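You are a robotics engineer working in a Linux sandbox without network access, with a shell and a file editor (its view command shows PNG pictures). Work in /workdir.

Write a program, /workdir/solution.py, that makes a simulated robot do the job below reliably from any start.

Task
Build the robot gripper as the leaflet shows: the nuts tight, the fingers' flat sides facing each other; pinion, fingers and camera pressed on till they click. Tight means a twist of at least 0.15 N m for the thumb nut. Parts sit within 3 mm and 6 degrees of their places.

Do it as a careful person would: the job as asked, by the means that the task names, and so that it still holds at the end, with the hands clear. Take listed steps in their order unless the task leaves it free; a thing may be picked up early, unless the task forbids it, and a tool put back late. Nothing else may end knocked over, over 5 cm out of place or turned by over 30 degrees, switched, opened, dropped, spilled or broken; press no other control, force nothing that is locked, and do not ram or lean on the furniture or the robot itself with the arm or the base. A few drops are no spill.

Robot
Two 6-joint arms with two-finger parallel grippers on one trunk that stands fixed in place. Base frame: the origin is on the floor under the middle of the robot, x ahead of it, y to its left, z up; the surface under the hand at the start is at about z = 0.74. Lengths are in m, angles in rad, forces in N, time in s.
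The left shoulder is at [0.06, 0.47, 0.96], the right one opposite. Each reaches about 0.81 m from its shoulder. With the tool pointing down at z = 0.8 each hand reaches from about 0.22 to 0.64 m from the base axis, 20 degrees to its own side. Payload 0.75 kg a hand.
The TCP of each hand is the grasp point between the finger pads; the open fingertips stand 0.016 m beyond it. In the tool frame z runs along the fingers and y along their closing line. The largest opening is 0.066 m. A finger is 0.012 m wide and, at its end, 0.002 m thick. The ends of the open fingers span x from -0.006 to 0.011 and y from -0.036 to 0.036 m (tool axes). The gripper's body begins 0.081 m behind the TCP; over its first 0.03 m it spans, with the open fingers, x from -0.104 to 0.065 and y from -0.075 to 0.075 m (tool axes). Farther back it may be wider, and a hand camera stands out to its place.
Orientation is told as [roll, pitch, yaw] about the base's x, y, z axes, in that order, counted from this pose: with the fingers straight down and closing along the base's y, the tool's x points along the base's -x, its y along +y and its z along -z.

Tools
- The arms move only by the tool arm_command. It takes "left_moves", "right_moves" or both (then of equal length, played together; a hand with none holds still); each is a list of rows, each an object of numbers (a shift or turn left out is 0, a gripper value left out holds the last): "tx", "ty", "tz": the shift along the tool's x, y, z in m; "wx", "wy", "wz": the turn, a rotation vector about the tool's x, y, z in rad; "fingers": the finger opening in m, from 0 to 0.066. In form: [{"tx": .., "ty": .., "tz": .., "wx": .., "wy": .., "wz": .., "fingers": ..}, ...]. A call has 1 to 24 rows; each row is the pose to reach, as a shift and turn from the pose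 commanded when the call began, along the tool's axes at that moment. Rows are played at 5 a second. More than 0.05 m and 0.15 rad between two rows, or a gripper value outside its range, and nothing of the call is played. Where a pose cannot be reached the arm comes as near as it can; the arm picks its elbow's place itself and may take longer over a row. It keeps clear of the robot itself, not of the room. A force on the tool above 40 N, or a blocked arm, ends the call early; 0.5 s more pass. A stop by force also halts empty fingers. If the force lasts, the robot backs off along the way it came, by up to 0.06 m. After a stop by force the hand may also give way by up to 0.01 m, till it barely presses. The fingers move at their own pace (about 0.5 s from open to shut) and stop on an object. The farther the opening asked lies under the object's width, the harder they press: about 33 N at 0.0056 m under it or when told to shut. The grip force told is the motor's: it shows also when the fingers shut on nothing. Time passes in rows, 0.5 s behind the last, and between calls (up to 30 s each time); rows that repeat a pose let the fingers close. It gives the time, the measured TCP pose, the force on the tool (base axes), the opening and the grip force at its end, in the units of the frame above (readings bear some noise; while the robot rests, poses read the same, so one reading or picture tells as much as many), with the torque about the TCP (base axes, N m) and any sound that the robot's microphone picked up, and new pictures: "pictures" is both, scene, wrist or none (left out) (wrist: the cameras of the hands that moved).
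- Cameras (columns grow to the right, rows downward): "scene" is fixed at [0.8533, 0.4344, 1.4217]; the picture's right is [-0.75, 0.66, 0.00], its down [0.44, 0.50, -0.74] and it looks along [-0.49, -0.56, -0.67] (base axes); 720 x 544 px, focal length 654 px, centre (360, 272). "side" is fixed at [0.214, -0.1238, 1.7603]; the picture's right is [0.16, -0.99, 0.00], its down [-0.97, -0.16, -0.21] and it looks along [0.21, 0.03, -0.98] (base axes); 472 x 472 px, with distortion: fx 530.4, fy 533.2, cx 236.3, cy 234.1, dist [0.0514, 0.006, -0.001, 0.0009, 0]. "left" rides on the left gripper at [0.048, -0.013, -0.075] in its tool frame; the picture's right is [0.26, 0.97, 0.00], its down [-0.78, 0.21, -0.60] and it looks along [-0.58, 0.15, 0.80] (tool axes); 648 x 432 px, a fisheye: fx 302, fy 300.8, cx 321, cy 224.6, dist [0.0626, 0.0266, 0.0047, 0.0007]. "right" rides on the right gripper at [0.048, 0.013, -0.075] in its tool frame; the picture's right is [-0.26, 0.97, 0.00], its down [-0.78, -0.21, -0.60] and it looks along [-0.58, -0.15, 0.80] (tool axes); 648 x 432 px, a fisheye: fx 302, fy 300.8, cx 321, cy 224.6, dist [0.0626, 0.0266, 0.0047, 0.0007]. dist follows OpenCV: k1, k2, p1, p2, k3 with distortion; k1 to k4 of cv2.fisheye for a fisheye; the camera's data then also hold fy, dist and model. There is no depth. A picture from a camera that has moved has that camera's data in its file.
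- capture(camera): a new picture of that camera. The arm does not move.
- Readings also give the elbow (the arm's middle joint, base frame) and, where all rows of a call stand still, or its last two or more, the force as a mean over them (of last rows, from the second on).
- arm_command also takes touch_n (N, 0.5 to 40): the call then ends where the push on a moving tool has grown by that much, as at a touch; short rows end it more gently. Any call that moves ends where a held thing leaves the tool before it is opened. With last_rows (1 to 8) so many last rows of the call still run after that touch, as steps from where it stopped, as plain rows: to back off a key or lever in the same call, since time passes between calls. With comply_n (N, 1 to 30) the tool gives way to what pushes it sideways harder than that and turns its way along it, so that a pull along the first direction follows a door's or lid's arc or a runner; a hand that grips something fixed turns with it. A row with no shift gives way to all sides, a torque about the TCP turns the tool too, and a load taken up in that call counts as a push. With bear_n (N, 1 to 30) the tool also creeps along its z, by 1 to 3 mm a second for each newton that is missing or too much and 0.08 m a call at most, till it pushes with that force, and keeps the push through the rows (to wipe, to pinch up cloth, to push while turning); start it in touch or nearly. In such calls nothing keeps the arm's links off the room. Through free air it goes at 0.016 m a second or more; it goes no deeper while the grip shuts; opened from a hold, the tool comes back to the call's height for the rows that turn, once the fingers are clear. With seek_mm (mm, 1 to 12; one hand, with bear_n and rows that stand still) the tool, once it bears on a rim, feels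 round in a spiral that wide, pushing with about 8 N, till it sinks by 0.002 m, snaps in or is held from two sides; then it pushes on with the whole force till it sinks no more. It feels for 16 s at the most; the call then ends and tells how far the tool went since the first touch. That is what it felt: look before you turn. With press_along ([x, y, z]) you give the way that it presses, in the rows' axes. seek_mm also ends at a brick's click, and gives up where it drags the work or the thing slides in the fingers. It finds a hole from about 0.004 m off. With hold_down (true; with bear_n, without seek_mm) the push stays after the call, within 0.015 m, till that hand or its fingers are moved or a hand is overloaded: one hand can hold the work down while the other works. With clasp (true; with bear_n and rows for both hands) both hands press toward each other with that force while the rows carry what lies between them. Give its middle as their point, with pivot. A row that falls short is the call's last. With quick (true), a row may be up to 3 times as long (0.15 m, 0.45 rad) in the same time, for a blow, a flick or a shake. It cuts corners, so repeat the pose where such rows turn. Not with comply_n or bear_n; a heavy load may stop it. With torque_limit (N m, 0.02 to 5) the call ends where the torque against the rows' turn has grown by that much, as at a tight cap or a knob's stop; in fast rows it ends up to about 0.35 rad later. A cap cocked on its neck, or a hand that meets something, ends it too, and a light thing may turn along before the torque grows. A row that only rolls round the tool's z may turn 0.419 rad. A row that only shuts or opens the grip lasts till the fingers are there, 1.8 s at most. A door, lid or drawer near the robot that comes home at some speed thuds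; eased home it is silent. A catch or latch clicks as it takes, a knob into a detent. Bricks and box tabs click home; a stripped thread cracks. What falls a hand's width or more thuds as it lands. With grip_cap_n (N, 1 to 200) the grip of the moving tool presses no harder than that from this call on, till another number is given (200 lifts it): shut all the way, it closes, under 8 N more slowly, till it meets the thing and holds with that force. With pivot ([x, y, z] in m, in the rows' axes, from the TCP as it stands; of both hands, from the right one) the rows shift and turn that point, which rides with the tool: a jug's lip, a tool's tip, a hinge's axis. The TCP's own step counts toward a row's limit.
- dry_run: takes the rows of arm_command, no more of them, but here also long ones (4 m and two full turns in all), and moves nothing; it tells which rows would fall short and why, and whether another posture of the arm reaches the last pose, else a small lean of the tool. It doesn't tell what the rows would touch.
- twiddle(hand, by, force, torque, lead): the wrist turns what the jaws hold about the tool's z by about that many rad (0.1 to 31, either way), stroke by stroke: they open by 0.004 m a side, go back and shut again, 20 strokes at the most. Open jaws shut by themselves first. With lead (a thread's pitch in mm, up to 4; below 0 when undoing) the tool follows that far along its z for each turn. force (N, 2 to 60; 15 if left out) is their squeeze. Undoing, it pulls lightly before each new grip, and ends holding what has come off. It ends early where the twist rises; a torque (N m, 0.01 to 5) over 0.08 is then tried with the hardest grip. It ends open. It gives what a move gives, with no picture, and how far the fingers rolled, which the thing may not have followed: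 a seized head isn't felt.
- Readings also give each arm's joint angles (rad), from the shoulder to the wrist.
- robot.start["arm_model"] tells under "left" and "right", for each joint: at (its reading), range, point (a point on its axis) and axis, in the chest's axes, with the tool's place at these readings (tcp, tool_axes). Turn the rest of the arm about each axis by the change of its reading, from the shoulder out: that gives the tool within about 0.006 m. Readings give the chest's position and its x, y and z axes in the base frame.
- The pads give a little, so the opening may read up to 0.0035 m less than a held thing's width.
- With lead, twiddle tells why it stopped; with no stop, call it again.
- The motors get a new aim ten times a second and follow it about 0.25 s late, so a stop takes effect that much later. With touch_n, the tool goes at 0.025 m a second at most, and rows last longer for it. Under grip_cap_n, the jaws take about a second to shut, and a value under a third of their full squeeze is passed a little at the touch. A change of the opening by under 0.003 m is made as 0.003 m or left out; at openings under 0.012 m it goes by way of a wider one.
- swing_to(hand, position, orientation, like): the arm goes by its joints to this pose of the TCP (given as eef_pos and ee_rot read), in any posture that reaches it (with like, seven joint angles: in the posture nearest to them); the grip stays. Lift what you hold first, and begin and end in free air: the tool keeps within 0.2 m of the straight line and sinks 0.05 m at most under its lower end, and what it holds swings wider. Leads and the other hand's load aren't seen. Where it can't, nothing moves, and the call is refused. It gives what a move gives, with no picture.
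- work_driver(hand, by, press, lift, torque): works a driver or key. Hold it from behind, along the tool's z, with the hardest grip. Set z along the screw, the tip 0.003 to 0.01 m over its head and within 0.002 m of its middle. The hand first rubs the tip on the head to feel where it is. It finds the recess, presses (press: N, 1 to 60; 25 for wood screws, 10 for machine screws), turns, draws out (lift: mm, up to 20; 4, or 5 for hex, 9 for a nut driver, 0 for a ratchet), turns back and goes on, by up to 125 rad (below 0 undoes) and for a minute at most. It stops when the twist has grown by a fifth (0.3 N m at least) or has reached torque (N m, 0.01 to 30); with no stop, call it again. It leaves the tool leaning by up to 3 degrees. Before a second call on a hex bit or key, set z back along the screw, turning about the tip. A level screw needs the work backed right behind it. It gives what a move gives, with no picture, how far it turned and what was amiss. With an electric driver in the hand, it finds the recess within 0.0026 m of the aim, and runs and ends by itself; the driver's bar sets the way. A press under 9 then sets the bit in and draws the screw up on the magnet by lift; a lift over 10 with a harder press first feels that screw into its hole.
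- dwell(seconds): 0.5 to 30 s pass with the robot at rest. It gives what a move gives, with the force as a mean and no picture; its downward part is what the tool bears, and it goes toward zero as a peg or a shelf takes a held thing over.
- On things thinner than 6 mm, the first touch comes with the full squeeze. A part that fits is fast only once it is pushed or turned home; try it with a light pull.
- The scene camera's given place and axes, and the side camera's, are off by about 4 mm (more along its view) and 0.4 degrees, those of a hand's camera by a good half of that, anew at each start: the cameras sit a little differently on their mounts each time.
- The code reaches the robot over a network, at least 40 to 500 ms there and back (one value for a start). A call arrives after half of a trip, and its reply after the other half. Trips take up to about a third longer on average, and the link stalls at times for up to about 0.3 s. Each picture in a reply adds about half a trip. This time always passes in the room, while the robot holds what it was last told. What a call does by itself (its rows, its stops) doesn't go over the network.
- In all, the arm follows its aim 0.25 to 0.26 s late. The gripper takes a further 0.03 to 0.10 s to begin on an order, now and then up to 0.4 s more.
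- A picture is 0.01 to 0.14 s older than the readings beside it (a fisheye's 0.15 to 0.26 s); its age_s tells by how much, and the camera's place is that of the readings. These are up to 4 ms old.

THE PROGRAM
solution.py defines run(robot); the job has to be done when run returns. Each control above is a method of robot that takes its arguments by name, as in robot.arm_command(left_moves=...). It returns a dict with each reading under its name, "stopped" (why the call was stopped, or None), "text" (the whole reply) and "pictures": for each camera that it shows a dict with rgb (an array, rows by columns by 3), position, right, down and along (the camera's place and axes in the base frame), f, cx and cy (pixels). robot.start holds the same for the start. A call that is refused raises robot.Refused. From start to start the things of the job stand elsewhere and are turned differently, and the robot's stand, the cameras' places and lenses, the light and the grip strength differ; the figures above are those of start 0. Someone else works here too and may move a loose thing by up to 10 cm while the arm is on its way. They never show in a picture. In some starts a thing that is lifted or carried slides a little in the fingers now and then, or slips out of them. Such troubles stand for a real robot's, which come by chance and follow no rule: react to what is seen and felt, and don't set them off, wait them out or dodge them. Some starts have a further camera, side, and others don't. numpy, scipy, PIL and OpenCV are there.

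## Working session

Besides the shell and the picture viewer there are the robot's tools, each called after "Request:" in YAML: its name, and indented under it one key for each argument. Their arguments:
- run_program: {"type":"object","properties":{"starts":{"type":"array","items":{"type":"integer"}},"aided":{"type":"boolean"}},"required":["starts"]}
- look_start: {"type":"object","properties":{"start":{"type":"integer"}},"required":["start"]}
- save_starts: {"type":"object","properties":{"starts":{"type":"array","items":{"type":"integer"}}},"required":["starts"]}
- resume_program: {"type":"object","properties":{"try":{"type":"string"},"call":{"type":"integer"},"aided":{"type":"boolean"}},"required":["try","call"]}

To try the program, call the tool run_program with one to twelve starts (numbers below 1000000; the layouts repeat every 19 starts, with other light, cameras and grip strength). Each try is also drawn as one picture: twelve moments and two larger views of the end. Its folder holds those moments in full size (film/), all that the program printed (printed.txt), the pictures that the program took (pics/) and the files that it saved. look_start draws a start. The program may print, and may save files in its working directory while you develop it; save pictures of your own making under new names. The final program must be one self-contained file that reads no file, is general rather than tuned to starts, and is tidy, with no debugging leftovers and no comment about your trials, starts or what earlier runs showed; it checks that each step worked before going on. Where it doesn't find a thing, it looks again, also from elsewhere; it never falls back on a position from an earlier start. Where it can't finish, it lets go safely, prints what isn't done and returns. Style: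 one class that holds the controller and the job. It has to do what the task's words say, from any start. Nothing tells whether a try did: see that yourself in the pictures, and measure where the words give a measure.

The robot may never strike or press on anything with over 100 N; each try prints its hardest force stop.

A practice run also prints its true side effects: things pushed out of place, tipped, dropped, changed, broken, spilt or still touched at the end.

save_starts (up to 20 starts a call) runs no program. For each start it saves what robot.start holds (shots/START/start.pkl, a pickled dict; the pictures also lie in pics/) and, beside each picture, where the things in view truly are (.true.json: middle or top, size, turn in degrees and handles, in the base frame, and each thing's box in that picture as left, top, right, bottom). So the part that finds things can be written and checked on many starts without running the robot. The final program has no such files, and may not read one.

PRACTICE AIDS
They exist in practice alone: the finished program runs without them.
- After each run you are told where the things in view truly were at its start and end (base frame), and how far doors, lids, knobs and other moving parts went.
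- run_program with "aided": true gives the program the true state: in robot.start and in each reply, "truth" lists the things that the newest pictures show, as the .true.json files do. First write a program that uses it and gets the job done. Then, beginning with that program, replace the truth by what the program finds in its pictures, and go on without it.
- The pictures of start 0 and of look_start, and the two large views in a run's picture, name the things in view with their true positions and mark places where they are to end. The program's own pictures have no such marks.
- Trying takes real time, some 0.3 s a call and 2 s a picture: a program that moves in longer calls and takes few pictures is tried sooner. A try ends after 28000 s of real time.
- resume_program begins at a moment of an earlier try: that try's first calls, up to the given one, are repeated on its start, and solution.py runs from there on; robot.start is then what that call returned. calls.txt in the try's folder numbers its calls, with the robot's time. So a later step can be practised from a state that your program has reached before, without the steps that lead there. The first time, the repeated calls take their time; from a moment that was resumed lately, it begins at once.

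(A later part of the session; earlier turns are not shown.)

```bash
cd /workdir; cat src/c_arm.py src/d_kit.py
```

```text
from b_vision import *


# ---------------------------------------------------------------- the arm

UPPER_ARM, FOREARM, HAND = 0.30594, 0.3, 0.1998
FLANGE = np.array([[0, 0, 1], [0, 1, 0], [-1, 0, 0]], float)
DOWN = np.diag([-1.0, 1.0, -1.0])
WIDEST = 0.066
PADS = np.array([2.5, 0, 12]) * MM
ARM_SAG, HAND_SAG = np.array([[0, 0.04, 0.032, 0, 0, 0], [0, 0.002, 0, 0.008, 0.0065, 0]])
FRICTION, LOAD_FRICTION = np.array([[0.0024, 0, 0.007, 0.003, 0.0033, 0.0027], [0, 0.029, 0, 0, 0, 0]])
STIFFNESS = np.array([50, 265, 227, 78, 40, 10.0])


def spins(axis, angles):
    """Rotation matrices about a coordinate axis for an array of angles."""
    i, j = (axis + 1) % 3, (axis + 2) % 3
    R = np.zeros(np.shape(angles) + (3, 3))
    R[..., axis, axis] = 1
    R[..., i, i] = R[..., j, j] = np.cos(angles)
    R[..., j, i] = np.sin(angles)
    R[..., i, j] = -R[..., j, i]
    return R


def forward(shoulder, q):
    """Tool poses for joint angles (..., 6)."""
    upper = spins(2, q[..., 0]) @ spins(1, q[..., 1])
    fore = upper @ spins(1, q[..., 2])
    hand = fore @ spins(0, q[..., 3]) @ spins(1, q[..., 4]) @ spins(0, q[..., 5])
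    M = np.zeros(q.shape[:-1] + (4, 4))
    M[..., :3, :3] = hand @ FLANGE
    M[..., :3, 3] = shoulder + UPPER_ARM * upper[..., 0] + FOREARM * fore[..., 0] + HAND * hand[..., 0]
    M[..., 3, 3] = 1
    return M


def backward(shoulder, M):
    """Joint angles for tool poses (..., 4, 4); beyond its reach the arm comes out straight."""
    w = M[..., :3, 3] - HAND * M[..., :3, 2] - shoulder
    d = np.linalg.norm(w, axis=-1)
    waist = np.arctan2(w[..., 1], w[..., 0])
    elbow = np.arccos(np.clip((d * d - UPPER_ARM ** 2 - FOREARM ** 2) / (2 * UPPER_ARM * FOREARM), -1, 1))
    lift = -np.arcsin(w[..., 2] / d) - np.arctan2(FOREARM * np.sin(elbow), UPPER_ARM + FOREARM * np.cos(elbow))
    W = spins(1, -lift - elbow) @ spins(2, -waist) @ M[..., :3, :3] @ FLANGE.T
    return np.stack([waist, lift, elbow, np.arctan2(W[..., 1, 0], -W[..., 2, 0]),
                     np.arccos(np.clip(W[..., 0, 0], -1, 1)), np.arctan2(W[..., 0, 1], W[..., 0, 2])], -1)


def jacobian(shoulder, q, point):
    """Shift of a point that rides with the tool, and the tool's turn, per radian of each joint."""
    M = forward(shoulder, q + np.vstack([np.zeros(6), 1e-6 * np.eye(6)]))
    D = (M[1:] @ inverse(M[0]) - np.eye(4)) * 1e6
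    return np.vstack([(D @ np.r_[point, 1])[:, :3].T, D[:, 2, 1], D[:, 0, 2], D[:, 1, 0]])


def leads(arm, q):
    """How far the commands have to lead the joints in a posture: against the arm's weight, and against friction."""
    J = jacobian(arm.shoulder, q, move(forward(arm.shoulder, q), (0, 0, -HAND)))
    hand = np.cross(J[3:].T, forward(arm.shoulder, q)[:3, 2])[:, 2]
    return ARM_SAG * J[2] + HAND_SAG * hand, FRICTION + LOAD_FRICTION * np.abs(J[2] + 0.1 * hand)


def strain(arm, q):
    """A cost of postures that grows toward the arm's limits and is infinite beyond them."""
    elbow, bend, rolls = q[..., 2], q[..., 4], np.abs(q - arm.zero)[..., [3, 5]]
    allowed = ((elbow > 0.3) & (elbow < 2.6) & (bend > 0.2) & (bend < 2.0) & (rolls[..., 0] < 2.0)
               & (rolls[..., 1] < 2.92) & (np.abs(q[..., 0]) < 1.6))
    cost = (np.maximum(0, 0.7 - elbow) * 2.5) ** 2 + (np.maximum(0, 0.6 - bend) * 2.5) ** 2
    return np.where(allowed, cost + np.maximum(0, rolls[..., 1] - 2.5) ** 2, np.inf)


def read_pose(reply, name):
    return pose(Rotation.from_euler('xyz', reply[name + '_ee_rot']).as_matrix() @ DOWN, reply[name + '_eef_pos'])


JAW = make_shape([(outline(-21, 20, 5.4, 24, -38), outline(-1.7, 7.8, 0, 2, 16.3)),
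                  (outline(-26, 28, 6.6, 27, -47), outline(-21, 21.5, 5.4, 26, -38)),
                  (outline(-29, 26, 7.5, 28, -60), outline(-26, 28, 6.6, 27, -47)),
                  block(-30, 20, 7.5, 28, -81, -60)], step=2)
PALM = make_shape([block(-32, 32, -75, 75, -130, -81), block(30, 65, -35, 35, -130, -78),
                   (outline(-112, -30, -26, 26, -130), outline(-104, -30, -26, 26, -92)),
                   block(-28, 28, -30, 30, -225, -130)], step=8)
JAW_EDGES = (np.array([[(-2.05, 0.11, 16.6), (-23.08, 5.89, -42.53)], [(-1.23, -0.04, 17.3), (5.06, 0.12, 17.64)],
                       [(7.77, 2.14, 18.47), (16.78, 19.98, -24.94)], [(2.03, 2.06, -0.98), (8.7, 5.53, -35.36)],
                       [(8.68, 6.01, -40.6), (14.56, 7.1, -47.03)], [(-5.43, 7.29, -54.61), (12.2, 7.73, -54.46)],
                       [(0.2, 2.4, -4.48), (-15.78, 6.73, -49.56)]]) + (0.15, 0, -1.15)) * MM


def jaw_poses(opening):
    return [pose(np.diag([1.0, s, 1.0]), [0, s * opening / 2, 0]) for s in (1, -1)]


def fit_mount(views, told):
    """The hand camera's pose in the tool's axes, from the edges of the open fingers in its pictures."""
    along = np.linspace(0, 1, 14)[:, None, None]
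    line = (JAW_EDGES[:, 0] * (1 - along) + JAW_EDGES[:, 1] * along).transpose(1, 0, 2).reshape(-1, 3)
    way = np.repeat(unit(JAW_EDGES[:, 1] - JAW_EDGES[:, 0]), 14, 0)
    points = np.vstack([move(N, line) for N in jaw_poses(WIDEST)])
    tangents = np.vstack([way @ N[:3, :3].T for N in jaw_poses(WIDEST)])
    edge, prior = np.arange(len(points)) // 14, np.diag(1 / np.repeat([0.003, 0.003], 3) ** 2)
    best = None
    for guess in itertools.product((0, 0.004, -0.004), repeat=3):
        x = np.r_[guess, 0, 0, 0]
        for sigma in (10, 7, 5, 4, 3, 2, 1.5, 1, 1):
            back = inverse(told @ twist(x))
            P, known, pull, support = move(back, points), prior.copy(), -prior @ x, 0
            for view in views:
                px, normal, gain = edge_lines(view, P, tangents @ back[:3, :3].T)
                offset, weight = edge_offsets(view, px, normal, edge, sigma)
                weight = (weight ** (4 if sigma > 3 else 1)) * in_picture(view, P)[1] / (1 + (offset / (0.6 * sigma)) ** 2)
                J = -np.hstack([gain, np.cross(P, gain)])
                known += J.T @ (J * weight[:, None]) / len(views)
                pull += J.T @ (weight * offset) / len(views)
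                support += weight.mean() / len(views)
            x = x + np.linalg.solve(known, pull)
        if best is None or support > best.support:
            best = Rec(pose=told @ twist(x), known=known, support=support)
    return best
from c_arm import *


# ---------------------------------------------------------------- the kit

MAT_TOP, MAT_THICKNESS = 0.75, 0.01
MAT_LOW, MAT_HIGH, LEAFLET_FOOT = np.array([-0.185, -0.36]), np.array([0.115, 0.36]), 0.145
WORK_LOW, WORK_HIGH = np.array([-0.21, -0.46]), np.array([LEAFLET_FOOT, 0.46])
RAIL_TOP = 0.012
STUDS = [(x, y) for x in (22.5, -22.5) for y in (62, -62)]
X, Y = np.eye(3)[:2]
LEVEL_SPREAD, LEANING_SPREAD = (0.004, 0.004, 0.0015, 0.02, 0.02, 0.2), (0.006, 0.006, 0.006, 0.12, 0.12, 0.2)
REGRIP, SLANT_WIDTH = 1.5, 0.016
PEG, SLIDER_PLAY = np.array([0, 32, 74.5]) * MM, 1.2 * MM
PITCH, NUT_RUN, NUT_GRIP, NUT_OPENING, STROKE_STEP, TIGHT = 0.001, 0.0062, 0.011, 0.031, 0.13, 0.26


def base_shape():
    solids = [block(-30, 30, -74, 74, 0, 6, 4), block(-62, -29, -16, 16, 0, 6)]
    solids += frame((-15.4, 15.4, -36.9, 14.9), (-12.4, 12.4, -33.9, 11.9), 6, 18)
    solids += frame((-57.1, -40.8, -10.2, 10.2), (-53.2, -44.7, -6.25, 6.25), 6, 20)
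    solids += [rod(x, y, 6, 6, 42) for x, y in STUDS]
    red = make_shape(solids, step=1.5, colours=('red',))
    for x, y in STUDS:
        a, b = np.sign([x, y])
        solids += [rod(x, y, 2.9, 42, 67.4), rod(x, y, 2.9, 67.4, 68.4, 2),
                   block(*sorted([a * 30.4, a * 38.4]), *sorted([b * 56.4, b * 74.4]), 0, 8),
                   block(*sorted([a * 12.4, a * 38.4]), *sorted([b * 74.4, b * 82.4]), 0, 8)]
    return make_shape(solids, step=1.5, colours=('red', 'white')), red


def fixture_shapes():
    """What is fixed on the mat: two rails and a socket that stand up, two plates and a label that lie flat."""
    rails, socket = [block(30, 106, y - 4, y + 4, 0, 12) for y in (180, 260)], [block(-24, -6, 309, 331, 0, 14)]
    flat = [block(-127, -111, y - 11, y + 11, 0, 1) for y in (-152, -262)] + [block(-180, -162, -67, 67, 0, 0.5)]
    return [make_shape(solids, step=3, colours=('white', 'grey', 'black')) for solids in (rails, socket, flat)]


def part_shapes():
    rim = outline(-30, 30, -74, 74, 0, 4)
    ends = [np.vstack([rim[:10], [[-30, 52, 0], [30, 52, 0]]]), np.vstack([rim[10:], [[30, -52, 0], [-30, -52, 0]]])]
    track = [block(-30, 30, -74, 74, 0, 4, 4), block(17.3, 30, -53, 53, 4, 15), block(-30, -17.3, -53, 53, 4, 15),
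             block(-9, 9, -53, 53, 4, 8)] + [(e + [0, 0, 4], e + [0, 0, 15]) for e in ends]
    track_holes = [(circle(x, y, z, 3.4), s) for x, y in STUDS for z, s in ((15, 1), (0, -1))]
    return {
        'servo': make_shape([block(-11.9, 11.9, -22.4, 22.4, 0, 33.9, 1), rod(0, 11, 4, 33.9, 45), rod(0, 11, 2.9, 45, 50.6)],
                            [(circle(x, y, 34.2, 1.5, 12), 1) for x in (9, -9) for y in (19.5, -19.5)]),
        'track': make_shape(track, track_holes + [(circle(0, 0, 8, 5.3), 1), (circle(0, 0, 0, 5.3), -1)], 1.5),
        'pinion': make_shape([rod(0, 0, 10.35, 0, 6.6), rod(0, 0, 6.35, 6.6, 15.8)], [(circle(0, 0, 0, 3.15), -1)]),
        'rack': make_shape([block(9.3, 17, 0, 62, 0, 10), block(-8, 9.3, 0, 20, 4, 10), block(-8, 8, 0, 20, 10, 18),
                            block(-3.8, 3.8, 5.2, 14.8, 18, 29)]),
        'keeper': make_shape([block(-7.5, 7.5, -74, 74, 0, 4, 3.5)],
                             [(circle(0, y, z, 3.4), s) for y in (62, -62) for z, s in ((4, 1), (0, -1))], 1.5),
        'nut': make_shape([rod(0, 0, 10.7, 4, 16), rod(0, 0, 6.5, 0, 4)],
                          [(circle(0, 0, 16, 3.1), 1), (circle(0, 0, 0, 3.1), -1)]),
        'finger': make_shape([block(-8, 8, -9, 9, 0, 11.8), (outline(-8, 8, -9, 9, 11.8), outline(-8, 8, -9, -0.1, 48)),
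                              block(-5.45, 5.45, -6.9, -2.1, 48, 64.8)], [(outline(-4, 4, -5, 5, 0), -1)]),
        'pad': make_shape([block(-8.8, 8.8, -5.8, 5.8, 0.1, 21.8)]),
        'camera': make_shape([block(-10.75, 10.75, -12.8, 12.8, 11.5, 34.3, 1.2), block(-4, 4, -6, 6, 0, 11.5),
                              rod(0, 0, 6.9, 34.3, 42.9)], [(circle(0, 0, 42.9, 4.6), 1)]),
    }


def make_kit():
    """Each kind of part: its colours, its count, the turns that leave it alike, and its holds.

    A hold is a point (mm), the line along which the fingers close, the width there (mm) and a cost;
    holds that cost 1 or more serve only to move a part on the mat."""
    half, full = [np.eye(3), rot_z(np.pi)], [rot_z(a) for a in np.arange(24) * np.pi / 12]
    dark = ('grey', 'black', 'white')
    kinds = [
        Rec(name='servo', colours=('black',) + dark, count=1, alike=half[:1],
            holds=[((0, y, z), X, 24, abs(y) / 40 + (z - 23) / 20) for y in (-10, 0, 10) for z in (23, 30)]
            + [((0, 0, 23), Y, 45, 0.1), ((0, 0, 30), Y, 45, 0.5), ((0, -10, 17), UP, 34, 1)]),
        Rec(name='track', colours=('white',), count=1, alike=half,
            holds=[((0, y, z), X, 60, (y / 40) ** 2 + (z - 8) / 12) for y in (-39, -20, 0, 20, 39) for z in (8, 13)]),
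        Rec(name='pinion', colours=('orange', 'yellow'), count=1, alike=full,
            holds=[((0, 0, 13), X, 13, 0), ((0, 0, 15.5), X, 13, 0.1), ((0, 0, 5.5), X, 20, 0.9), ((0, 0, 2), X, 20, 1),
                   ((0, 0, 8), UP, 16, 1.5)]),
        Rec(name='rack', colours=('blue',), count=2, alike=half[:1],
            holds=[((0, 10, 13), Y, 20, 0), ((0, 10, 17), Y, 20, 0.3), ((0, 10, 16), X, 16, 0.3),
                   ((0, 10, 24), X, 7.6, 0.5), ((0, 10, 24), Y, 9.6, 0.5), ((-5, 10, 11), Y, 20, 0.5), ((6, 10, 8), Y, 20, 1)]
            + [((13.15, y, 7), X, 7.7, 1) for y in (32, 52)] + [((13.15, y, 5), UP, 10, 1) for y in (32, 52)]),
        Rec(name='keeper', colours=('white',), count=2, alike=half + [rot_x(np.pi), rot_y(np.pi)],
            holds=[((0, y, z), X, 15, (y / 60) ** 2 + abs(y) / 300 + cost)
                   for y in (-48, -15, 0, 15, 48) for z, cost in ((3.5, 0), (0.5, 0), (5, 0.3), (-1, 0.3))]),
        Rec(name='nut', colours=('yellow', 'orange'), count=4, alike=full,
            holds=[((0, 0, 10), X, 21.5, 0), ((0, 0, 14), X, 21.5, 0.4), ((0, 0, 6), X, 21.5, 1), ((0, 0, 8), UP, 16, 1.5)]),
        Rec(name='finger', colours=('red',), count=2, alike=half[:1],
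            holds=[((0, -3, z), X, 16, abs(z - 25) / 40) for z in (8, 15, 25, 35, 44)]
            + [((0, 0, 8), Y, 18, 1), ((0, -4.5, 56), X, 10.9, 1), ((0, -4.5, 56), Y, 4.8, 1)]),
        Rec(name='pad', colours=('black',) + dark, count=2, alike=half,
            holds=[((0, 0, z), line, width, cost + abs(z - 11) / 15) for z in (6, 11, 16)
                   for line, width, cost in ((X, 18, 0), (Y, 12, 0.2))]
            + [((0, y, 11), X, 18, 0.5) for y in (-3, 3)] + [((0, 0, 11), UP, 22, 1.5)]),
        Rec(name='camera', colours=dark, count=1, alike=half,
            holds=[((0, 0, z), line, width, abs(z - 22) / 20) for z in (17, 22, 30) for line, width in ((Y, 26), (X, 22))]),
    ]
    shapes = part_shapes()
    for kind in kinds:
        kind.shape = kind.core = kind.hull = shapes[kind.name]
        if kind.name == 'pinion':
            kind.core = make_shape([rod(0, 0, 9, 0, 2), rod(0, 0, 6, 2, 16)])
            kind.hull = make_shape([rod(0, 0, 10.35, 0, 8), rod(0, 0, 6.35, 8, 16)])
        kind.shape.colours, kind.colour = kind.colours, kind.colours[0]
        kind.centre = centre_of(kind.core)
        kind.round = len(kind.alike) == len(full)
        looks = kind.alike + [rot_x(np.pi), rot_y(np.pi)] * (kind.name == 'pad')
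        kind.alike, kind.looks_alike = (np.array([pose(R, kind.shape.middle - R @ kind.shape.middle) for R in turns])
                                        for turns in (kind.alike, looks))
        kind.rests = distinct(kind, resting_ups(kind.core), 0.1)
        kind.stands = kind.rests[:1] + [up for up in kind.rests[1:] if kind.round and abs(up[2]) < 0.3
                                        or footing(kind, turn_onto(up, UP), unit(circle(0, 0, 0, 1))).min() > 0.2]
        kind.leans = distinct(kind, spread_directions(110), 0.22)
        kind.edge_count = mean_edge_count(kind.shape)
        kind.upright = 3 if kind.name == 'nut' else 1.5
        kind.dip, kind.drop = (2.5 * MM, 3 * MM) if kind.name == 'keeper' else (0, 0)
        kind.clicks = kind.name in ('pinion', 'finger', 'camera')
        kind.forces = (14, 21, 27, 32, 36, 36) if kind.clicks else {'keeper': (), 'pad': (12, 22)}.get(kind.name, (10,))
        kind.play = (8 if kind.name == 'rack' else 2.8) * MM
        kind.grips = None
    return {kind.name: kind for kind in kinds}


def mean_edge_count(shape):
    """How many edge points a picture of a shape shows on average."""
    counts = []
    for way in spread_directions(12):
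        f1, f2 = shape.n1 @ way, shape.n2 @ way
        facing = np.where(shape.kind == 1, f1 * f2 < 0, np.maximum(f1, f2) > 0.03)
        counts.append((~blocked(shape, shape.middle + way, shape.points[facing])).sum())
    return np.mean(counts)


def spread_directions(n):
    z, a = 1 - (2 * np.arange(n) + 1) / n, np.arange(n) * np.pi * (3 - np.sqrt(5))
    return np.stack([np.sqrt(1 - z * z) * np.cos(a), np.sqrt(1 - z * z) * np.sin(a), z], -1)


def centre_of(shape):
    cloud = np.stack(np.meshgrid(*np.linspace(shape.low, shape.high, 25)[1::2].T), -1).reshape(-1, 3)
    return cloud[depth_in(shape, cloud) > 0].mean(0)


def resting_ups(shape):
    """The directions, in a shape's axes, that point up when it rests on a level surface."""
    centre = centre_of(shape)
    faces = np.unique(ConvexHull(shape.corners).equations.round(6), axis=0)
    heights = -(faces[:, :3] @ centre + faces[:, 3])
    feet = centre + faces[:, :3] * heights[:, None]
    stable = (feet @ faces[:, :3].T + faces[:, 3]).max(1) < 1e-6
    return -faces[stable, :3][np.argsort(faces[stable, 2])]


def footing(kind, R, ways):
    """How far a part that rests turned by R can be tilted toward each of some level directions before it topples."""
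    corners = (kind.core.corners - kind.centre) @ R.T
    low = corners[:, 2].min()
    return np.arctan2((corners[corners[:, 2] < low + 0.05 * MM] @ ways.T).max(0), -low)


def tipped(kind, M, grips):
    """For each grip, a pose on one edge from which a part tips to its rest at M, and that keeps the hand more upright."""
    shape, fingers = kind.shape, (M @ grips)[:, :3, 2]
    ways = unit(fingers * (1, 1, 0))
    angles = np.clip(np.arccos(np.clip(-fingers[:, 2], -1, 1)) - 0.5, 0, 0.55 * np.maximum(footing(kind, M[:3, :3], ways), 0))
    poses = np.tile(M, (len(grips), 1, 1))
    poses[:, :3, :3] = Rotation.from_rotvec(np.cross(UP, ways) * angles[:, None]).as_matrix() @ M[:3, :3]
    poses[:, :2, 3] = (move(M, shape.middle) - poses[:, :3, :3] @ shape.middle)[:, :2]
    poses[:, 2, 3] = move(M, shape.corners)[:, 2].min() - (poses[:, 2, :3] @ shape.corners.T).min(1)
    return poses


def distinct(kind, ups, angle):
    kept = []
    for up in ups:
        if all((kind.alike[:, :3, :3] @ up @ other).max() < np.cos(angle) for other in kept):
            kept.append(up)
    return kept


def turn_onto(a, b):
    """The shortest rotation that takes direction a to direction b."""
    axis = np.cross(a, b)
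    if np.linalg.norm(axis) < 1e-6:
        return np.eye(3) if a @ b > 0 else turn(np.pi * unit(np.cross(a, X if abs(a[0]) < 0.9 else Y)))
    return turn(unit(axis) * np.arctan2(np.linalg.norm(axis), a @ b))


def laid(shape, R, xy, floor):
    """The pose of a shape turned by R, with its middle over xy, that just touches a floor."""
    return pose(R, np.r_[xy - (R @ shape.middle)[:2], floor - (shape.corners @ R[2]).min()])


def postures(kind, ups, steps):
    """Rotations that bring each of these directions up, at so many headings; of alike ones only one."""
    out = []
    for up in ups:
        same = int((kind.alike[:, :3, :3] @ up @ up > 0.9999).sum())
        out += [rot_z(2 * np.pi * i / steps) @ turn_onto(up, UP) for i in range(max(1, steps // same))]
    return out


def distance_between(a, A, b, B, reach=0.02):
    """The distance between two shapes at poses A and B (negative inside each other), counted up to a reach."""
    least = reach
    if np.linalg.norm(move(A, a.middle) - move(B, b.middle)) < a.radius + b.radius + reach:
        D = inverse(A) @ B
        for shape, points in ((a, move(D, b.points)), (b, move(inverse(D), a.points))):
            points = points[((points > shape.low - least) & (points < shape.high + least)).all(1)]
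            if len(points):
                least = min(least, -depth_in(shape, points).max())
    return least


def grips_of(kind):
    """All ways to hold a part: the tool's pose in the part's axes, the part's width there, and a cost."""
    if kind.grips is None:
        found = []
        for (point, line, width, cost), sign, a in itertools.product(kind.holds, (1, -1), np.radians(np.arange(0, 360, 7.5))):
            z = turn(line * a) @ (X if line[2] else -UP)
            R = np.stack([np.cross(sign * line, z), sign * line, z], 1)
            grip = pose(R, np.array(point) * MM - R @ PADS)
            if distance_between(PALM, grip, kind.hull, np.eye(4)) > 3 * MM and all(
                    distance_between(JAW, grip @ N, kind.hull, np.eye(4), 0.002) > 0.3 * MM for N in jaw_poses((width + 2) * MM)):
                turns = kind.alike[:12] if kind.round and not line[2] else [np.eye(4)]
                found += [(N @ grip, width * MM, cost) for N in turns]
        poses, widths, costs = map(np.array, zip(*found))
        kind.grips = Rec(poses=poses, widths=widths, costs=costs.astype(np.float32))
    return kind.grips


def unlike(kind, A, B):
    """The angle between two poses of a part, short of the turns that leave its outline alike."""
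    traces = np.einsum('ij,nji->n', A[:3, :3].T @ B[:3, :3], kind.looks_alike[:, :3, :3])
    return float(np.arccos(np.clip((traces.max() - 1) / 2, -1, 1)))


def steps_of_leaflet():
    """The leaflet's steps: the kind of part, its pose in the base's axes, how deep it goes on (mm), and its slider.

    A slider is a rack with its finger and pad; it is free to move along the track."""
    half = rot_z(np.pi)
    steps = [('servo', None, (0, -11, 6), 12, 0), ('track', None, (0, 0, 42), 26.4, 0), ('pinion', None, (0, 0, 51), 5.6, 0),
             ('rack', None, (0, -42, 46), 11, -1), ('rack', half, (0, 42, 46), 11, 1),
             ('keeper', None, (22.5, 0, 57), 11.4, 0), ('keeper', None, (-22.5, 0, 57), 11.4, 0)]
    steps += [('nut', None, (x, y, 61.5), 6.9, 0) for x, y in STUDS]
    steps += [('finger', half, (0, -32, 65), 10, -1), ('finger', None, (0, 32, 65), 10, 1),
              ('pad', None, (0, -27.5, 113.2), 16.3, -1), ('pad', None, (0, 27.5, 113.2), 16.3, 1),
              ('camera', None, (-49, 0, 8.5), 11.5, 0)]
    return [Rec(number=number, name=name, place=pose(R, np.array(p) * MM), depth=depth * MM, slider=slider,
                part=None, done=False, doubts=0, turned=0) for number, (name, R, p, depth, slider) in enumerate(steps)]
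```

```bash
cd /workdir; cat src/e_core.py
```

```text
from d_kit import *


class Trouble(Exception):
    """A step did not work out and has to be taken again."""


class Core:

    def __init__(self, robot):
        self.robot = robot
        self.kit = make_kit()
        self.base_shape, self.base_red = base_shape()
        self.fixtures = fixture_shapes()
        self.base = None
        self.parts = []
        self.sounds, self.trouble = '', None
        self.decoys = []
        self.rng = np.random.default_rng(0)
        self.steps = steps_of_leaflet()
        start, self.arms = robot.start, []
        for name, side in (('right', -1), ('left', 1)):
            read = read_pose(start, name)
            self.arms.append(Rec(
                name=name, side=side, aim=read, anchored=False, zero=np.zeros(6), load=None, parked=False, gain=np.ones(3, np.float32),
                shoulder=np.add(start['chest position'], start['arm_model'][name]['point'][1]),
                mount=inverse(read) @ place_of(start['pictures'][name]), lens=lens_of(start['pictures'][name]),
                picture_size=np.shape(start['pictures'][name]['rgb'])[:2]))
        self.take_readings(start)

    # ------------------------------------------------------------ moving

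    def take_readings(self, reply):
        self.reply = reply
        for arm in self.arms:
            arm.read = read_pose(reply, arm.name)
            arm.q = backward(arm.shoulder, arm.read) + arm.zero
            arm.tool = forward(arm.shoulder, arm.q)
            arm.opening = reply[arm.name + '_opening']
            arm.force = np.array(reply[arm.name + '_ft_force'])

    def anchor(self, arm):
        """Tell the arm to rest where it is; after that its commanded pose is known exactly."""
        aim = forward(arm.shoulder, arm.q - arm.zero + leads(arm, arm.q)[0])
        angles = Rotation.from_matrix(aim[:3, :3] @ DOWN.T).as_euler('xyz')
        try:
            self.take_readings(self.robot.swing_to(hand=arm.name, position=aim[:3, 3].tolist(), orientation=angles.tolist(),
                                                   like=self.reply[arm.name + '_joint angles']))
            arm.anchored = not self.reply['stopped']
        except self.robot.Refused:
            arm.anchored = False
        arm.aim = aim if arm.anchored else arm.read
        self.note('anchor', arm)

    def lag(self, arm):
        """How far each joint's command lies ahead of the joint."""
        return backward(arm.shoulder, arm.aim) + arm.zero - arm.q

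    def send(self, arm, aims, fingers=None, **options):
        """Command these joint angles, one a row; gives the reason if the robot stopped short."""
        aims = np.array(aims) - arm.zero
        aims[:, 2] = np.maximum(aims[:, 2], 0.15)
        poses = [arm.aim]
        for M in forward(arm.shoulder, aims):
            last, step = poses[-1], twist_of(inverse(poses[-1]) @ M)
            n = int(max(np.linalg.norm(step[:3]) / 0.048, np.linalg.norm(step[3:]) / 0.145)) + 1
            poses += [last @ twist(step * i / n) for i in range(1, n)] + [M]
        for first in range(1, len(poses), 24):
            back, chunk = inverse(arm.aim), poses[first:first + 24]
            rows = [dict(zip(('tx', 'ty', 'tz', 'wx', 'wy', 'wz'), map(float, twist_of(back @ M)))) for M in chunk]
            if fingers is not None:
                rows[0]['fingers'] = float(np.clip(fingers, 0, WIDEST))
            last_chunk = first + 24 >= len(poses)
            wanted = {key: value for key, value in options.items() if last_chunk or key != 'pictures'}
            self.take_readings(self.robot.arm_command(**{arm.name + '_moves': rows}, **wanted))
            self.sounds += self.reply['text']
            arm.aim = chunk[-1]
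            stopped = self.reply['stopped'] or ('a row fell short' if 'short by' in self.reply['text'] else None)
            if stopped:
                self.anchor(arm)
            if arm.load and arm.opening < 0.3 * arm.load.width:
                self.lose_load(arm)
            if stopped:
                return stopped
        return None

    def lose_load(self, arm):
        name, arm.load = arm.load.kind.name, None
        raise Trouble(f'the {name} slipped out of the fingers')

    def drive(self, arm, aims, **options):
        """Command joint angles on a move that should run to its end."""
        stopped = self.send(arm, aims, **options)
        if stopped:
            raise Trouble(f'the {arm.name} arm was stopped: {stopped}')

    def aims_along(self, arm, path, rest=0):
        """The commands that take the joints through a path, leading each by what friction and sag hold it back."""
        q, (sag, friction), aims = arm.q, leads(arm, arm.q), []
        drag = np.clip(self.lag(arm) - sag, -friction, friction)
        for goal in path:
            sag, friction = leads(arm, goal)
            drag = drag + (friction * np.sign(goal - q) - drag) * np.minimum(1, np.abs(goal - q) / 0.002)
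            aims.append(goal + sag + drag)
            q = goal
        return aims + aims[-1:] * rest

    def follow(self, arm, path, rest=0, **options):
        self.drive(arm, self.aims_along(arm, path, rest), **options)

    def relax(self, arm, **options):
        """Take all push off the hand."""
        self.drive(arm, [arm.q + leads(arm, arm.q)[0]] * 2, **options)

    def straight(self, arm, start, goal, pace):
        """Joint angles along a straight line of the tool, at most pace metres apart."""
        way, spin = goal[:3, 3] - start[:3, 3], turn_vector(goal[:3, :3] @ start[:3, :3].T)
        n = max(2, int(max(np.linalg.norm(way), np.linalg.norm(spin) * 0.2) / pace) + 1)
        poses = [pose(turn(spin * s) @ start[:3, :3], start[:3, 3] + way * s) for s in np.arange(1, n + 1) / n]
        return list(backward(arm.shoulder, np.array(poses)))

    def glide(self, arm, goal, pace=0.008, **options):
        self.follow(arm, self.straight(arm, arm.tool, goal, pace), **options)

    def work_fingers(self, arm, opening, **options):
        """Open or shut the fingers while the arm stays as it is commanded."""
        self.drive(arm, [arm.q + self.lag(arm)], fingers=opening, **options)

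    def raised(self, arm, tool, height):
        """A tool pose lifted by a height, and drawn in as far as the arm's reach asks."""
        wrist = tool[:3, 3] - HAND * tool[:3, 2] - arm.shoulder
        reach = max(np.linalg.norm(wrist), 0.598)
        out = min(np.hypot(*wrist[:2]), np.sqrt(reach ** 2 - (wrist[2] + height) ** 2))
        return shift(np.r_[unit(wrist[:2]) * out - wrist[:2], height]) @ tool

    def sweep(self, arm, a, b):
        """Joint angles on a gently starting and ending move between two postures."""
        share = np.linspace(0, 1, 41)
        poses = forward(arm.shoulder, a + (b - a) * share[:, None])
        steps = [max(np.linalg.norm(B[:3, 3] - A[:3, 3]) / 0.04, angle_of(A[:3, :3].T @ B[:3, :3]) / 0.135)
                 for A, B in zip(poses, poses[1:])]
        length = np.r_[0, np.cumsum(steps) + 1e-9 * np.arange(1, 41)]
        n = int(length[-1]) + 3
        paces = np.minimum(1, 0.4 * np.minimum(np.arange(1, n + 1), np.arange(n, 0, -1)))
        return [a + (b - a) * s for s in np.interp(np.cumsum(paces) / paces.sum() * length[-1], length, share)]

    def travel(self, arm, goal, fingers=None, rest=0, **options):
        """Bring the tool to a pose by the lowest way that clears everything."""
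        if not arm.parked:
            self.make_room(arm)
        if not arm.anchored:
            self.anchor(arm)
        things, opening = self.obstacles(), arm.opening if fingers is None else fingers
        ends = [self.clearance(arm, M, opening, things) for M in (arm.tool, goal)]
        for height in (0, 0.015, 0.03, 0.05, 0.07, 0.1, 0.13, 0.17):
            level = min(arm.tool[2, 3], goal[2, 3]) + height
            above = [self.raised(arm, M, max(level - M[2, 3], min(height, 0.03) * (gap < 0.012)))
                     for M, gap in zip((arm.tool, goal), ends)]
            middle = self.sweep(arm, *backward(arm.shoulder, np.array(above)))
            checked = np.vstack([middle, (np.array(middle[1:]) + middle[:-1]) / 2])
            if all(self.clearance(arm, M, opening, things) > 0.011 for M in forward(arm.shoulder, checked)):
                break
        rise, sink = [self.straight(arm, A, B, 0.02) if abs(A[2, 3] - B[2, 3]) > MM else []
                      for A, B in ((arm.tool, above[0]), (above[1], goal))]
        self.follow(arm, rise + middle + sink, rest, fingers=fingers, **options)

    def make_room(self, arm):
        """Park the other arm at its own side."""
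        for other in self.arms:
            if other is not arm and not other.parked:
                self.park(other)

    def park(self, arm):
        arm.parked = True
        self.travel(arm, pose(DOWN, arm.shoulder + (0.26, -0.04 * arm.side, 0.02)))

    def use(self, arm):
        self.make_room(arm)
        arm.parked = False
        return arm

    # ------------------------------------------------------------ what is in the way

    def obstacles(self, without=None):
        things = [(part.kind.shape, part.pose) for part in self.parts if part is not without]
        return things + [(shape, self.base) for shape in (self.base_shape, *self.fixtures[:2]) if self.base is not None]

    def floor_under(self, points):
        """The height of the mat, or beside it of the table, under points."""
        if self.base is None:
            return np.full(np.shape(points)[:-1], MAT_TOP)
        local = (np.asarray(points)[..., :2] - self.base[:2, 3]) @ self.base[:2, :2]
        on_mat = ((local > MAT_LOW) & (local < MAT_HIGH)).all(-1)
        return self.base[2, 3] - MAT_THICKNESS * ~on_mat

    def room_above_table(self, points):
        """How far points stay from the table and from the leaflets that lean behind the mat."""
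        room = points[..., 2] - self.floor_under(points)
        if self.base is not None:
            local = move(inverse(self.base), points)
            room = np.minimum(room, (LEAFLET_FOOT - local[..., 0]) * 0.94 + (local[..., 2] + MAT_THICKNESS) * 0.34)
        return room.min(-1)

    def clearance(self, arm, tool, opening, things, loaded=True, dip=0):
        """The least distance of the hand, and of what it holds, from the table and from these things."""
        bodies = [(JAW, tool @ N) for N in jaw_poses(opening)] + [(PALM, tool)]
        if loaded and arm.load:
            bodies.append((arm.load.kind.shape, tool @ arm.load.hold))
        least = min(0.02, *(self.room_above_table(move(M, shape.corners)) + dip for shape, M in bodies))
        spheres = np.array([[*move(B, b.middle), b.radius] for b, B in things]).reshape(-1, 4)
        for a, A in bodies:
            middles = (spheres[:, :3] - A[:3, 3]) @ A[:3, :3]
            apart = np.linalg.norm(middles - np.clip(middles, a.low, a.high), axis=1) - spheres[:, 3]
            for k in np.flatnonzero(apart < least):
                least = min(least, distance_between(a, A, *things[k], max(least, MM)))
        return least

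    # ------------------------------------------------------------ looking

    def hand_view(self, arm, picture=None):
        """The hand camera's picture, with its true place, its colours balanced and the fingers masked."""
        view = make_view(picture or self.reply['pictures'][arm.name])
        view.arm, view.read, view.opening = arm, arm.read, arm.opening
        self.settle_view(view)
        self.balance(view, arm.gain)
        arm.gain = view.gain
        return view

    def settle_view(self, view):
        arm = view.arm
        view.tool = forward(arm.shoulder, backward(arm.shoulder, view.read) + arm.zero)
        view.camera = view.tool @ arm.mount
        view.covers = [(JAW, inverse(arm.mount) @ N, 0.7 * MM) for N in jaw_poses(view.opening)]

    def balance(self, view, fallback):
        """Scale the colours so that the mat has its usual one."""
        view.gain = fallback
        if self.base is not None:
            grid = np.stack([*np.meshgrid(*np.linspace(MAT_LOW, MAT_HIGH, 50).T), np.zeros((50, 50))], -1)
            rgb, free = self.pixels_at(view, move(self.base, grid))
            rgb = rgb[free & (rgb.min(-1) > 50) & (rgb[..., 2] > 1.03 * rgb[..., 0]) & (rgb[..., 2] < 2 * rgb[..., 0])]
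            if len(rgb) > 30:
                view.gain = MAT_COLOUR / np.median(rgb, axis=0)

    def pixels_at(self, view, grid):
        """The picture's colours at a grid of points, and which of them are in sight."""
        points = move(inverse(view.camera), grid)
        px, free = in_picture(view, points)
        for shape, N, margin in view.covers:
            back = inverse(N)
            free[free] = ~blocked(shape, back[:3, 3], move(back, points[free]), -2 * margin)
        return sample(view.image, px), free

    def look_from(self, arm, tool, **options):
        self.travel(self.use(arm), tool, rest=1, pictures='wrist', **options)
        return self.hand_view(arm)

    def look_again(self, arm):
        self.work_fingers(arm, None, pictures='wrist')
        return self.hand_view(arm)

    def viewpoints(self, arm, target, distance, ray, leans=(0, 0.2, 0.4, 0.6), sways=(0,)):
        """Reachable tool poses whose camera sees a target along a ray of the tool's axes, with their costs."""
        out = unit((target - arm.shoulder) * (1, 1, 0))
        poses, costs = [], []
        for lean, sway, yaw in itertools.product(leans, sways, np.arange(24) * np.pi / 12):
            R = turn(np.cross(out, UP) * lean + out * sway) @ rot_z(yaw) @ DOWN
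            poses.append(pose(R, target - R @ (unit(ray) * distance + arm.mount[:3, 3])))
            costs.append(lean ** 2 + sway ** 2 + 4 * max(0, (R @ unit(ray))[2] + 0.75))
        q = backward(arm.shoulder, np.array(poses))
        costs = costs + strain(arm, q) + 0.1 * np.abs(q - arm.q)[:, 5]
        return [(costs[i], poses[i]) for i in np.argsort(costs) if np.isfinite(costs[i])]

    def is_roomy(self, arm, tool, gap=0.015):
        return self.clearance(arm, tool, WIDEST, self.obstacles()) > gap

    # ------------------------------------------------------------ the base and the arms' true geometry

    def red_spots(self, view):
        """Places on the table, largest first, where a picture shows enough red to be the base."""
        xs, ys = np.arange(0.2, 0.66, 0.002), np.arange(-0.45, 0.45, 0.002)
        grid = np.stack([*np.meshgrid(xs, ys), np.full((len(ys), len(xs)), MAT_TOP + 0.008)], -1)
        rgb, free = self.pixels_at(view, grid)
        mask = cv2.morphologyEx(((likeness(rgb, 'red') > 0.5) & free).astype(np.uint8), cv2.MORPH_OPEN, np.ones((3, 3)))
        count, _, stats, middles = cv2.connectedComponentsWithStats(mask)
        spots = [(stats[i, 4], np.array([xs[0] + 0.002 * middles[i, 0], ys[0] + 0.002 * middles[i, 1], MAT_TOP]))
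                 for i in range(1, count) if stats[i, 4] > 700]
        return [spot for _, spot in sorted(spots, key=lambda item: -item[0])]

    def base_candidates(self):
        """Where the base may be: by the fixed cameras first, then by the hands' from several places."""
        for arm in self.arms:
            self.park(arm)
        for camera in ('scene', 'side'):
            if camera in self.robot.start['pictures']:
                yield from self.red_spots(make_view(self.robot.capture(camera=camera)['pictures'][camera]))[:2]
        for arm, y in itertools.product(self.arms, (0.1, 0.25)):
            yield from self.red_spots(self.look_from(arm, pose(DOWN, (0.42, y * arm.side, 0.95))))[:2]

    def sight_base(self, view, guess, slack):
        """The base's pose as one picture shows it, searched within some slack of a guess."""
        starts = [guess]
        if slack:
            half = 1.15 * self.base_red.radius
            patch = make_patch(view, view.camera, move(guess, self.base_red.middle), half + slack, int(80 * (1 + slack / half)))
            turns = [guess @ pose(rot_z(a)) for a in np.linspace(-7, 7, 13) * slack]
            starts = [shift(way) @ M for _, M, way in match_outlines(patch, 'red', self.base_red, turns, 80)[:2]]
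        sights, spread, fits = [(view, view.camera)], np.repeat([0.003 + slack / 3, 0.01 + slack * 2], 3), []
        for M in starts:
            if slack:
                M = fit([(self.base_red, np.eye(4))], M, sights, spread, (10, 8, 6, 6, 4, 3), 'red').pose
            fits.append(fit([(self.base_shape, np.eye(4))], M, sights, spread, (3, 2, 2, 1.5, 1, 1)))
        return max(fits, key=lambda found: found.support)

    def calibrate(self):
        """Find the base, and from views of it the zeros of both arms' joints and the places of their cameras."""
        sightings = []
        for spot in self.base_candidates():
            self.base = shift(spot)
            arms = sorted(self.arms, key=lambda arm: np.linalg.norm(arm.shoulder - spot))
            if all(self.calibrate_arm(arm, sightings) for arm in arms):
                return
            self.base, sightings = None, []
        raise Trouble('the base was not found')

    def calibrate_arm(self, arm, sightings):
        views, taken = [], []
        for attempt in range(11):
            first = not any(s.arm is arm for s in sightings)
            target = move(self.base, (-0.008, 0, 0.015))
            choices = self.viewpoints(arm, target, 0.26 if first else 0.21, (-0.2, 0, 1), sways=(0, -0.35, 0.35))
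            for i, (cost, M) in enumerate(choices):
                novelty = min([np.abs(backward(arm.shoulder, M) - q)[3:] @ (1, 1, 0.6) for q in taken], default=0)
                choices[i] = (cost - 2 * min(novelty, 1.0), M)
            tool = next(M for _, M in sorted(choices, key=lambda item: item[0])
                        if self.is_roomy(arm, M, 0.019) and M[2, 3] > MAT_TOP + 0.11)
            views.append(self.look_from(arm, tool, fingers=WIDEST))
            taken.append(arm.q)
            if attempt in (0, 2, 5):
                arm.by_fingers = fit_mount(views, inverse(arm.read) @ place_of(self.reply['pictures'][arm.name]))
                arm.mount = arm.by_fingers.pose
                self.settle_view(views[-1])
            found = self.sight_base(views[-1], self.base, 0.06 if first else 0.015)
            self.note('base', views[-1], found)
            if found.support > 0.35 and found.count > 400:
                sightings.append(Rec(arm=arm, q=arm.q - arm.zero, base=inverse(views[-1].camera) @ found.pose))
                self.solve_geometry(sightings)
            elif attempt >= 2 and first:
                return False
            if sum(s.arm is arm for s in sightings) >= 7:
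                break
        return True

    def solve_geometry(self, sightings):
        arms = [arm for arm in self.arms if any(s.arm is arm for s in sightings)]
        origin = self.base[:2, 3].copy()

        def unpack(x):
            base = pose(rot_z(x[3]), np.r_[origin + x[:2], MAT_TOP + x[2]])
            return base, [(arm, x[4 + 12 * k:10 + 12 * k], x[10 + 12 * k:16 + 12 * k]) for k, arm in enumerate(arms)]

        def misfit(x):
            base, unknowns = unpack(x)
            errors = [x[:4] / (0.02, 0.02, 0.001, 0.05)]
            for arm, zero, mount in unknowns:
                own = [s for s in sightings if s.arm is arm]
                D = inverse(base) @ forward(arm.shoulder, np.array([s.q for s in own]) + zero) @ (
                    arm.by_fingers.pose @ twist(mount)) @ np.array([s.base for s in own])
                errors += [D[:, :3, 3].ravel() / 0.0004, Rotation.from_matrix(D[:, :3, :3]).as_rotvec().ravel() / 0.002,
                           zero / (0.02, 0.01, 0.01, 0.05, 0.05, 0.05), np.linalg.cholesky(arm.by_fingers.known).T @ mount]
            return np.concatenate(errors)

        x = np.concatenate([np.zeros(4)] + [np.r_[arm.zero, np.zeros(6)] for arm in arms])
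        x = least_squares(misfit, least_squares(misfit, x, x_scale=0.01).x, loss='soft_l1', f_scale=2, x_scale=0.01).x
        self.base, unknowns = unpack(x)
        for arm, zero, mount in unknowns:
            arm.zero, arm.mount = zero, arm.by_fingers.pose @ twist(mount)
        self.take_readings(self.reply)
        self.note('geometry', x, misfit(x))

    def note(self, *what):
        pass
```

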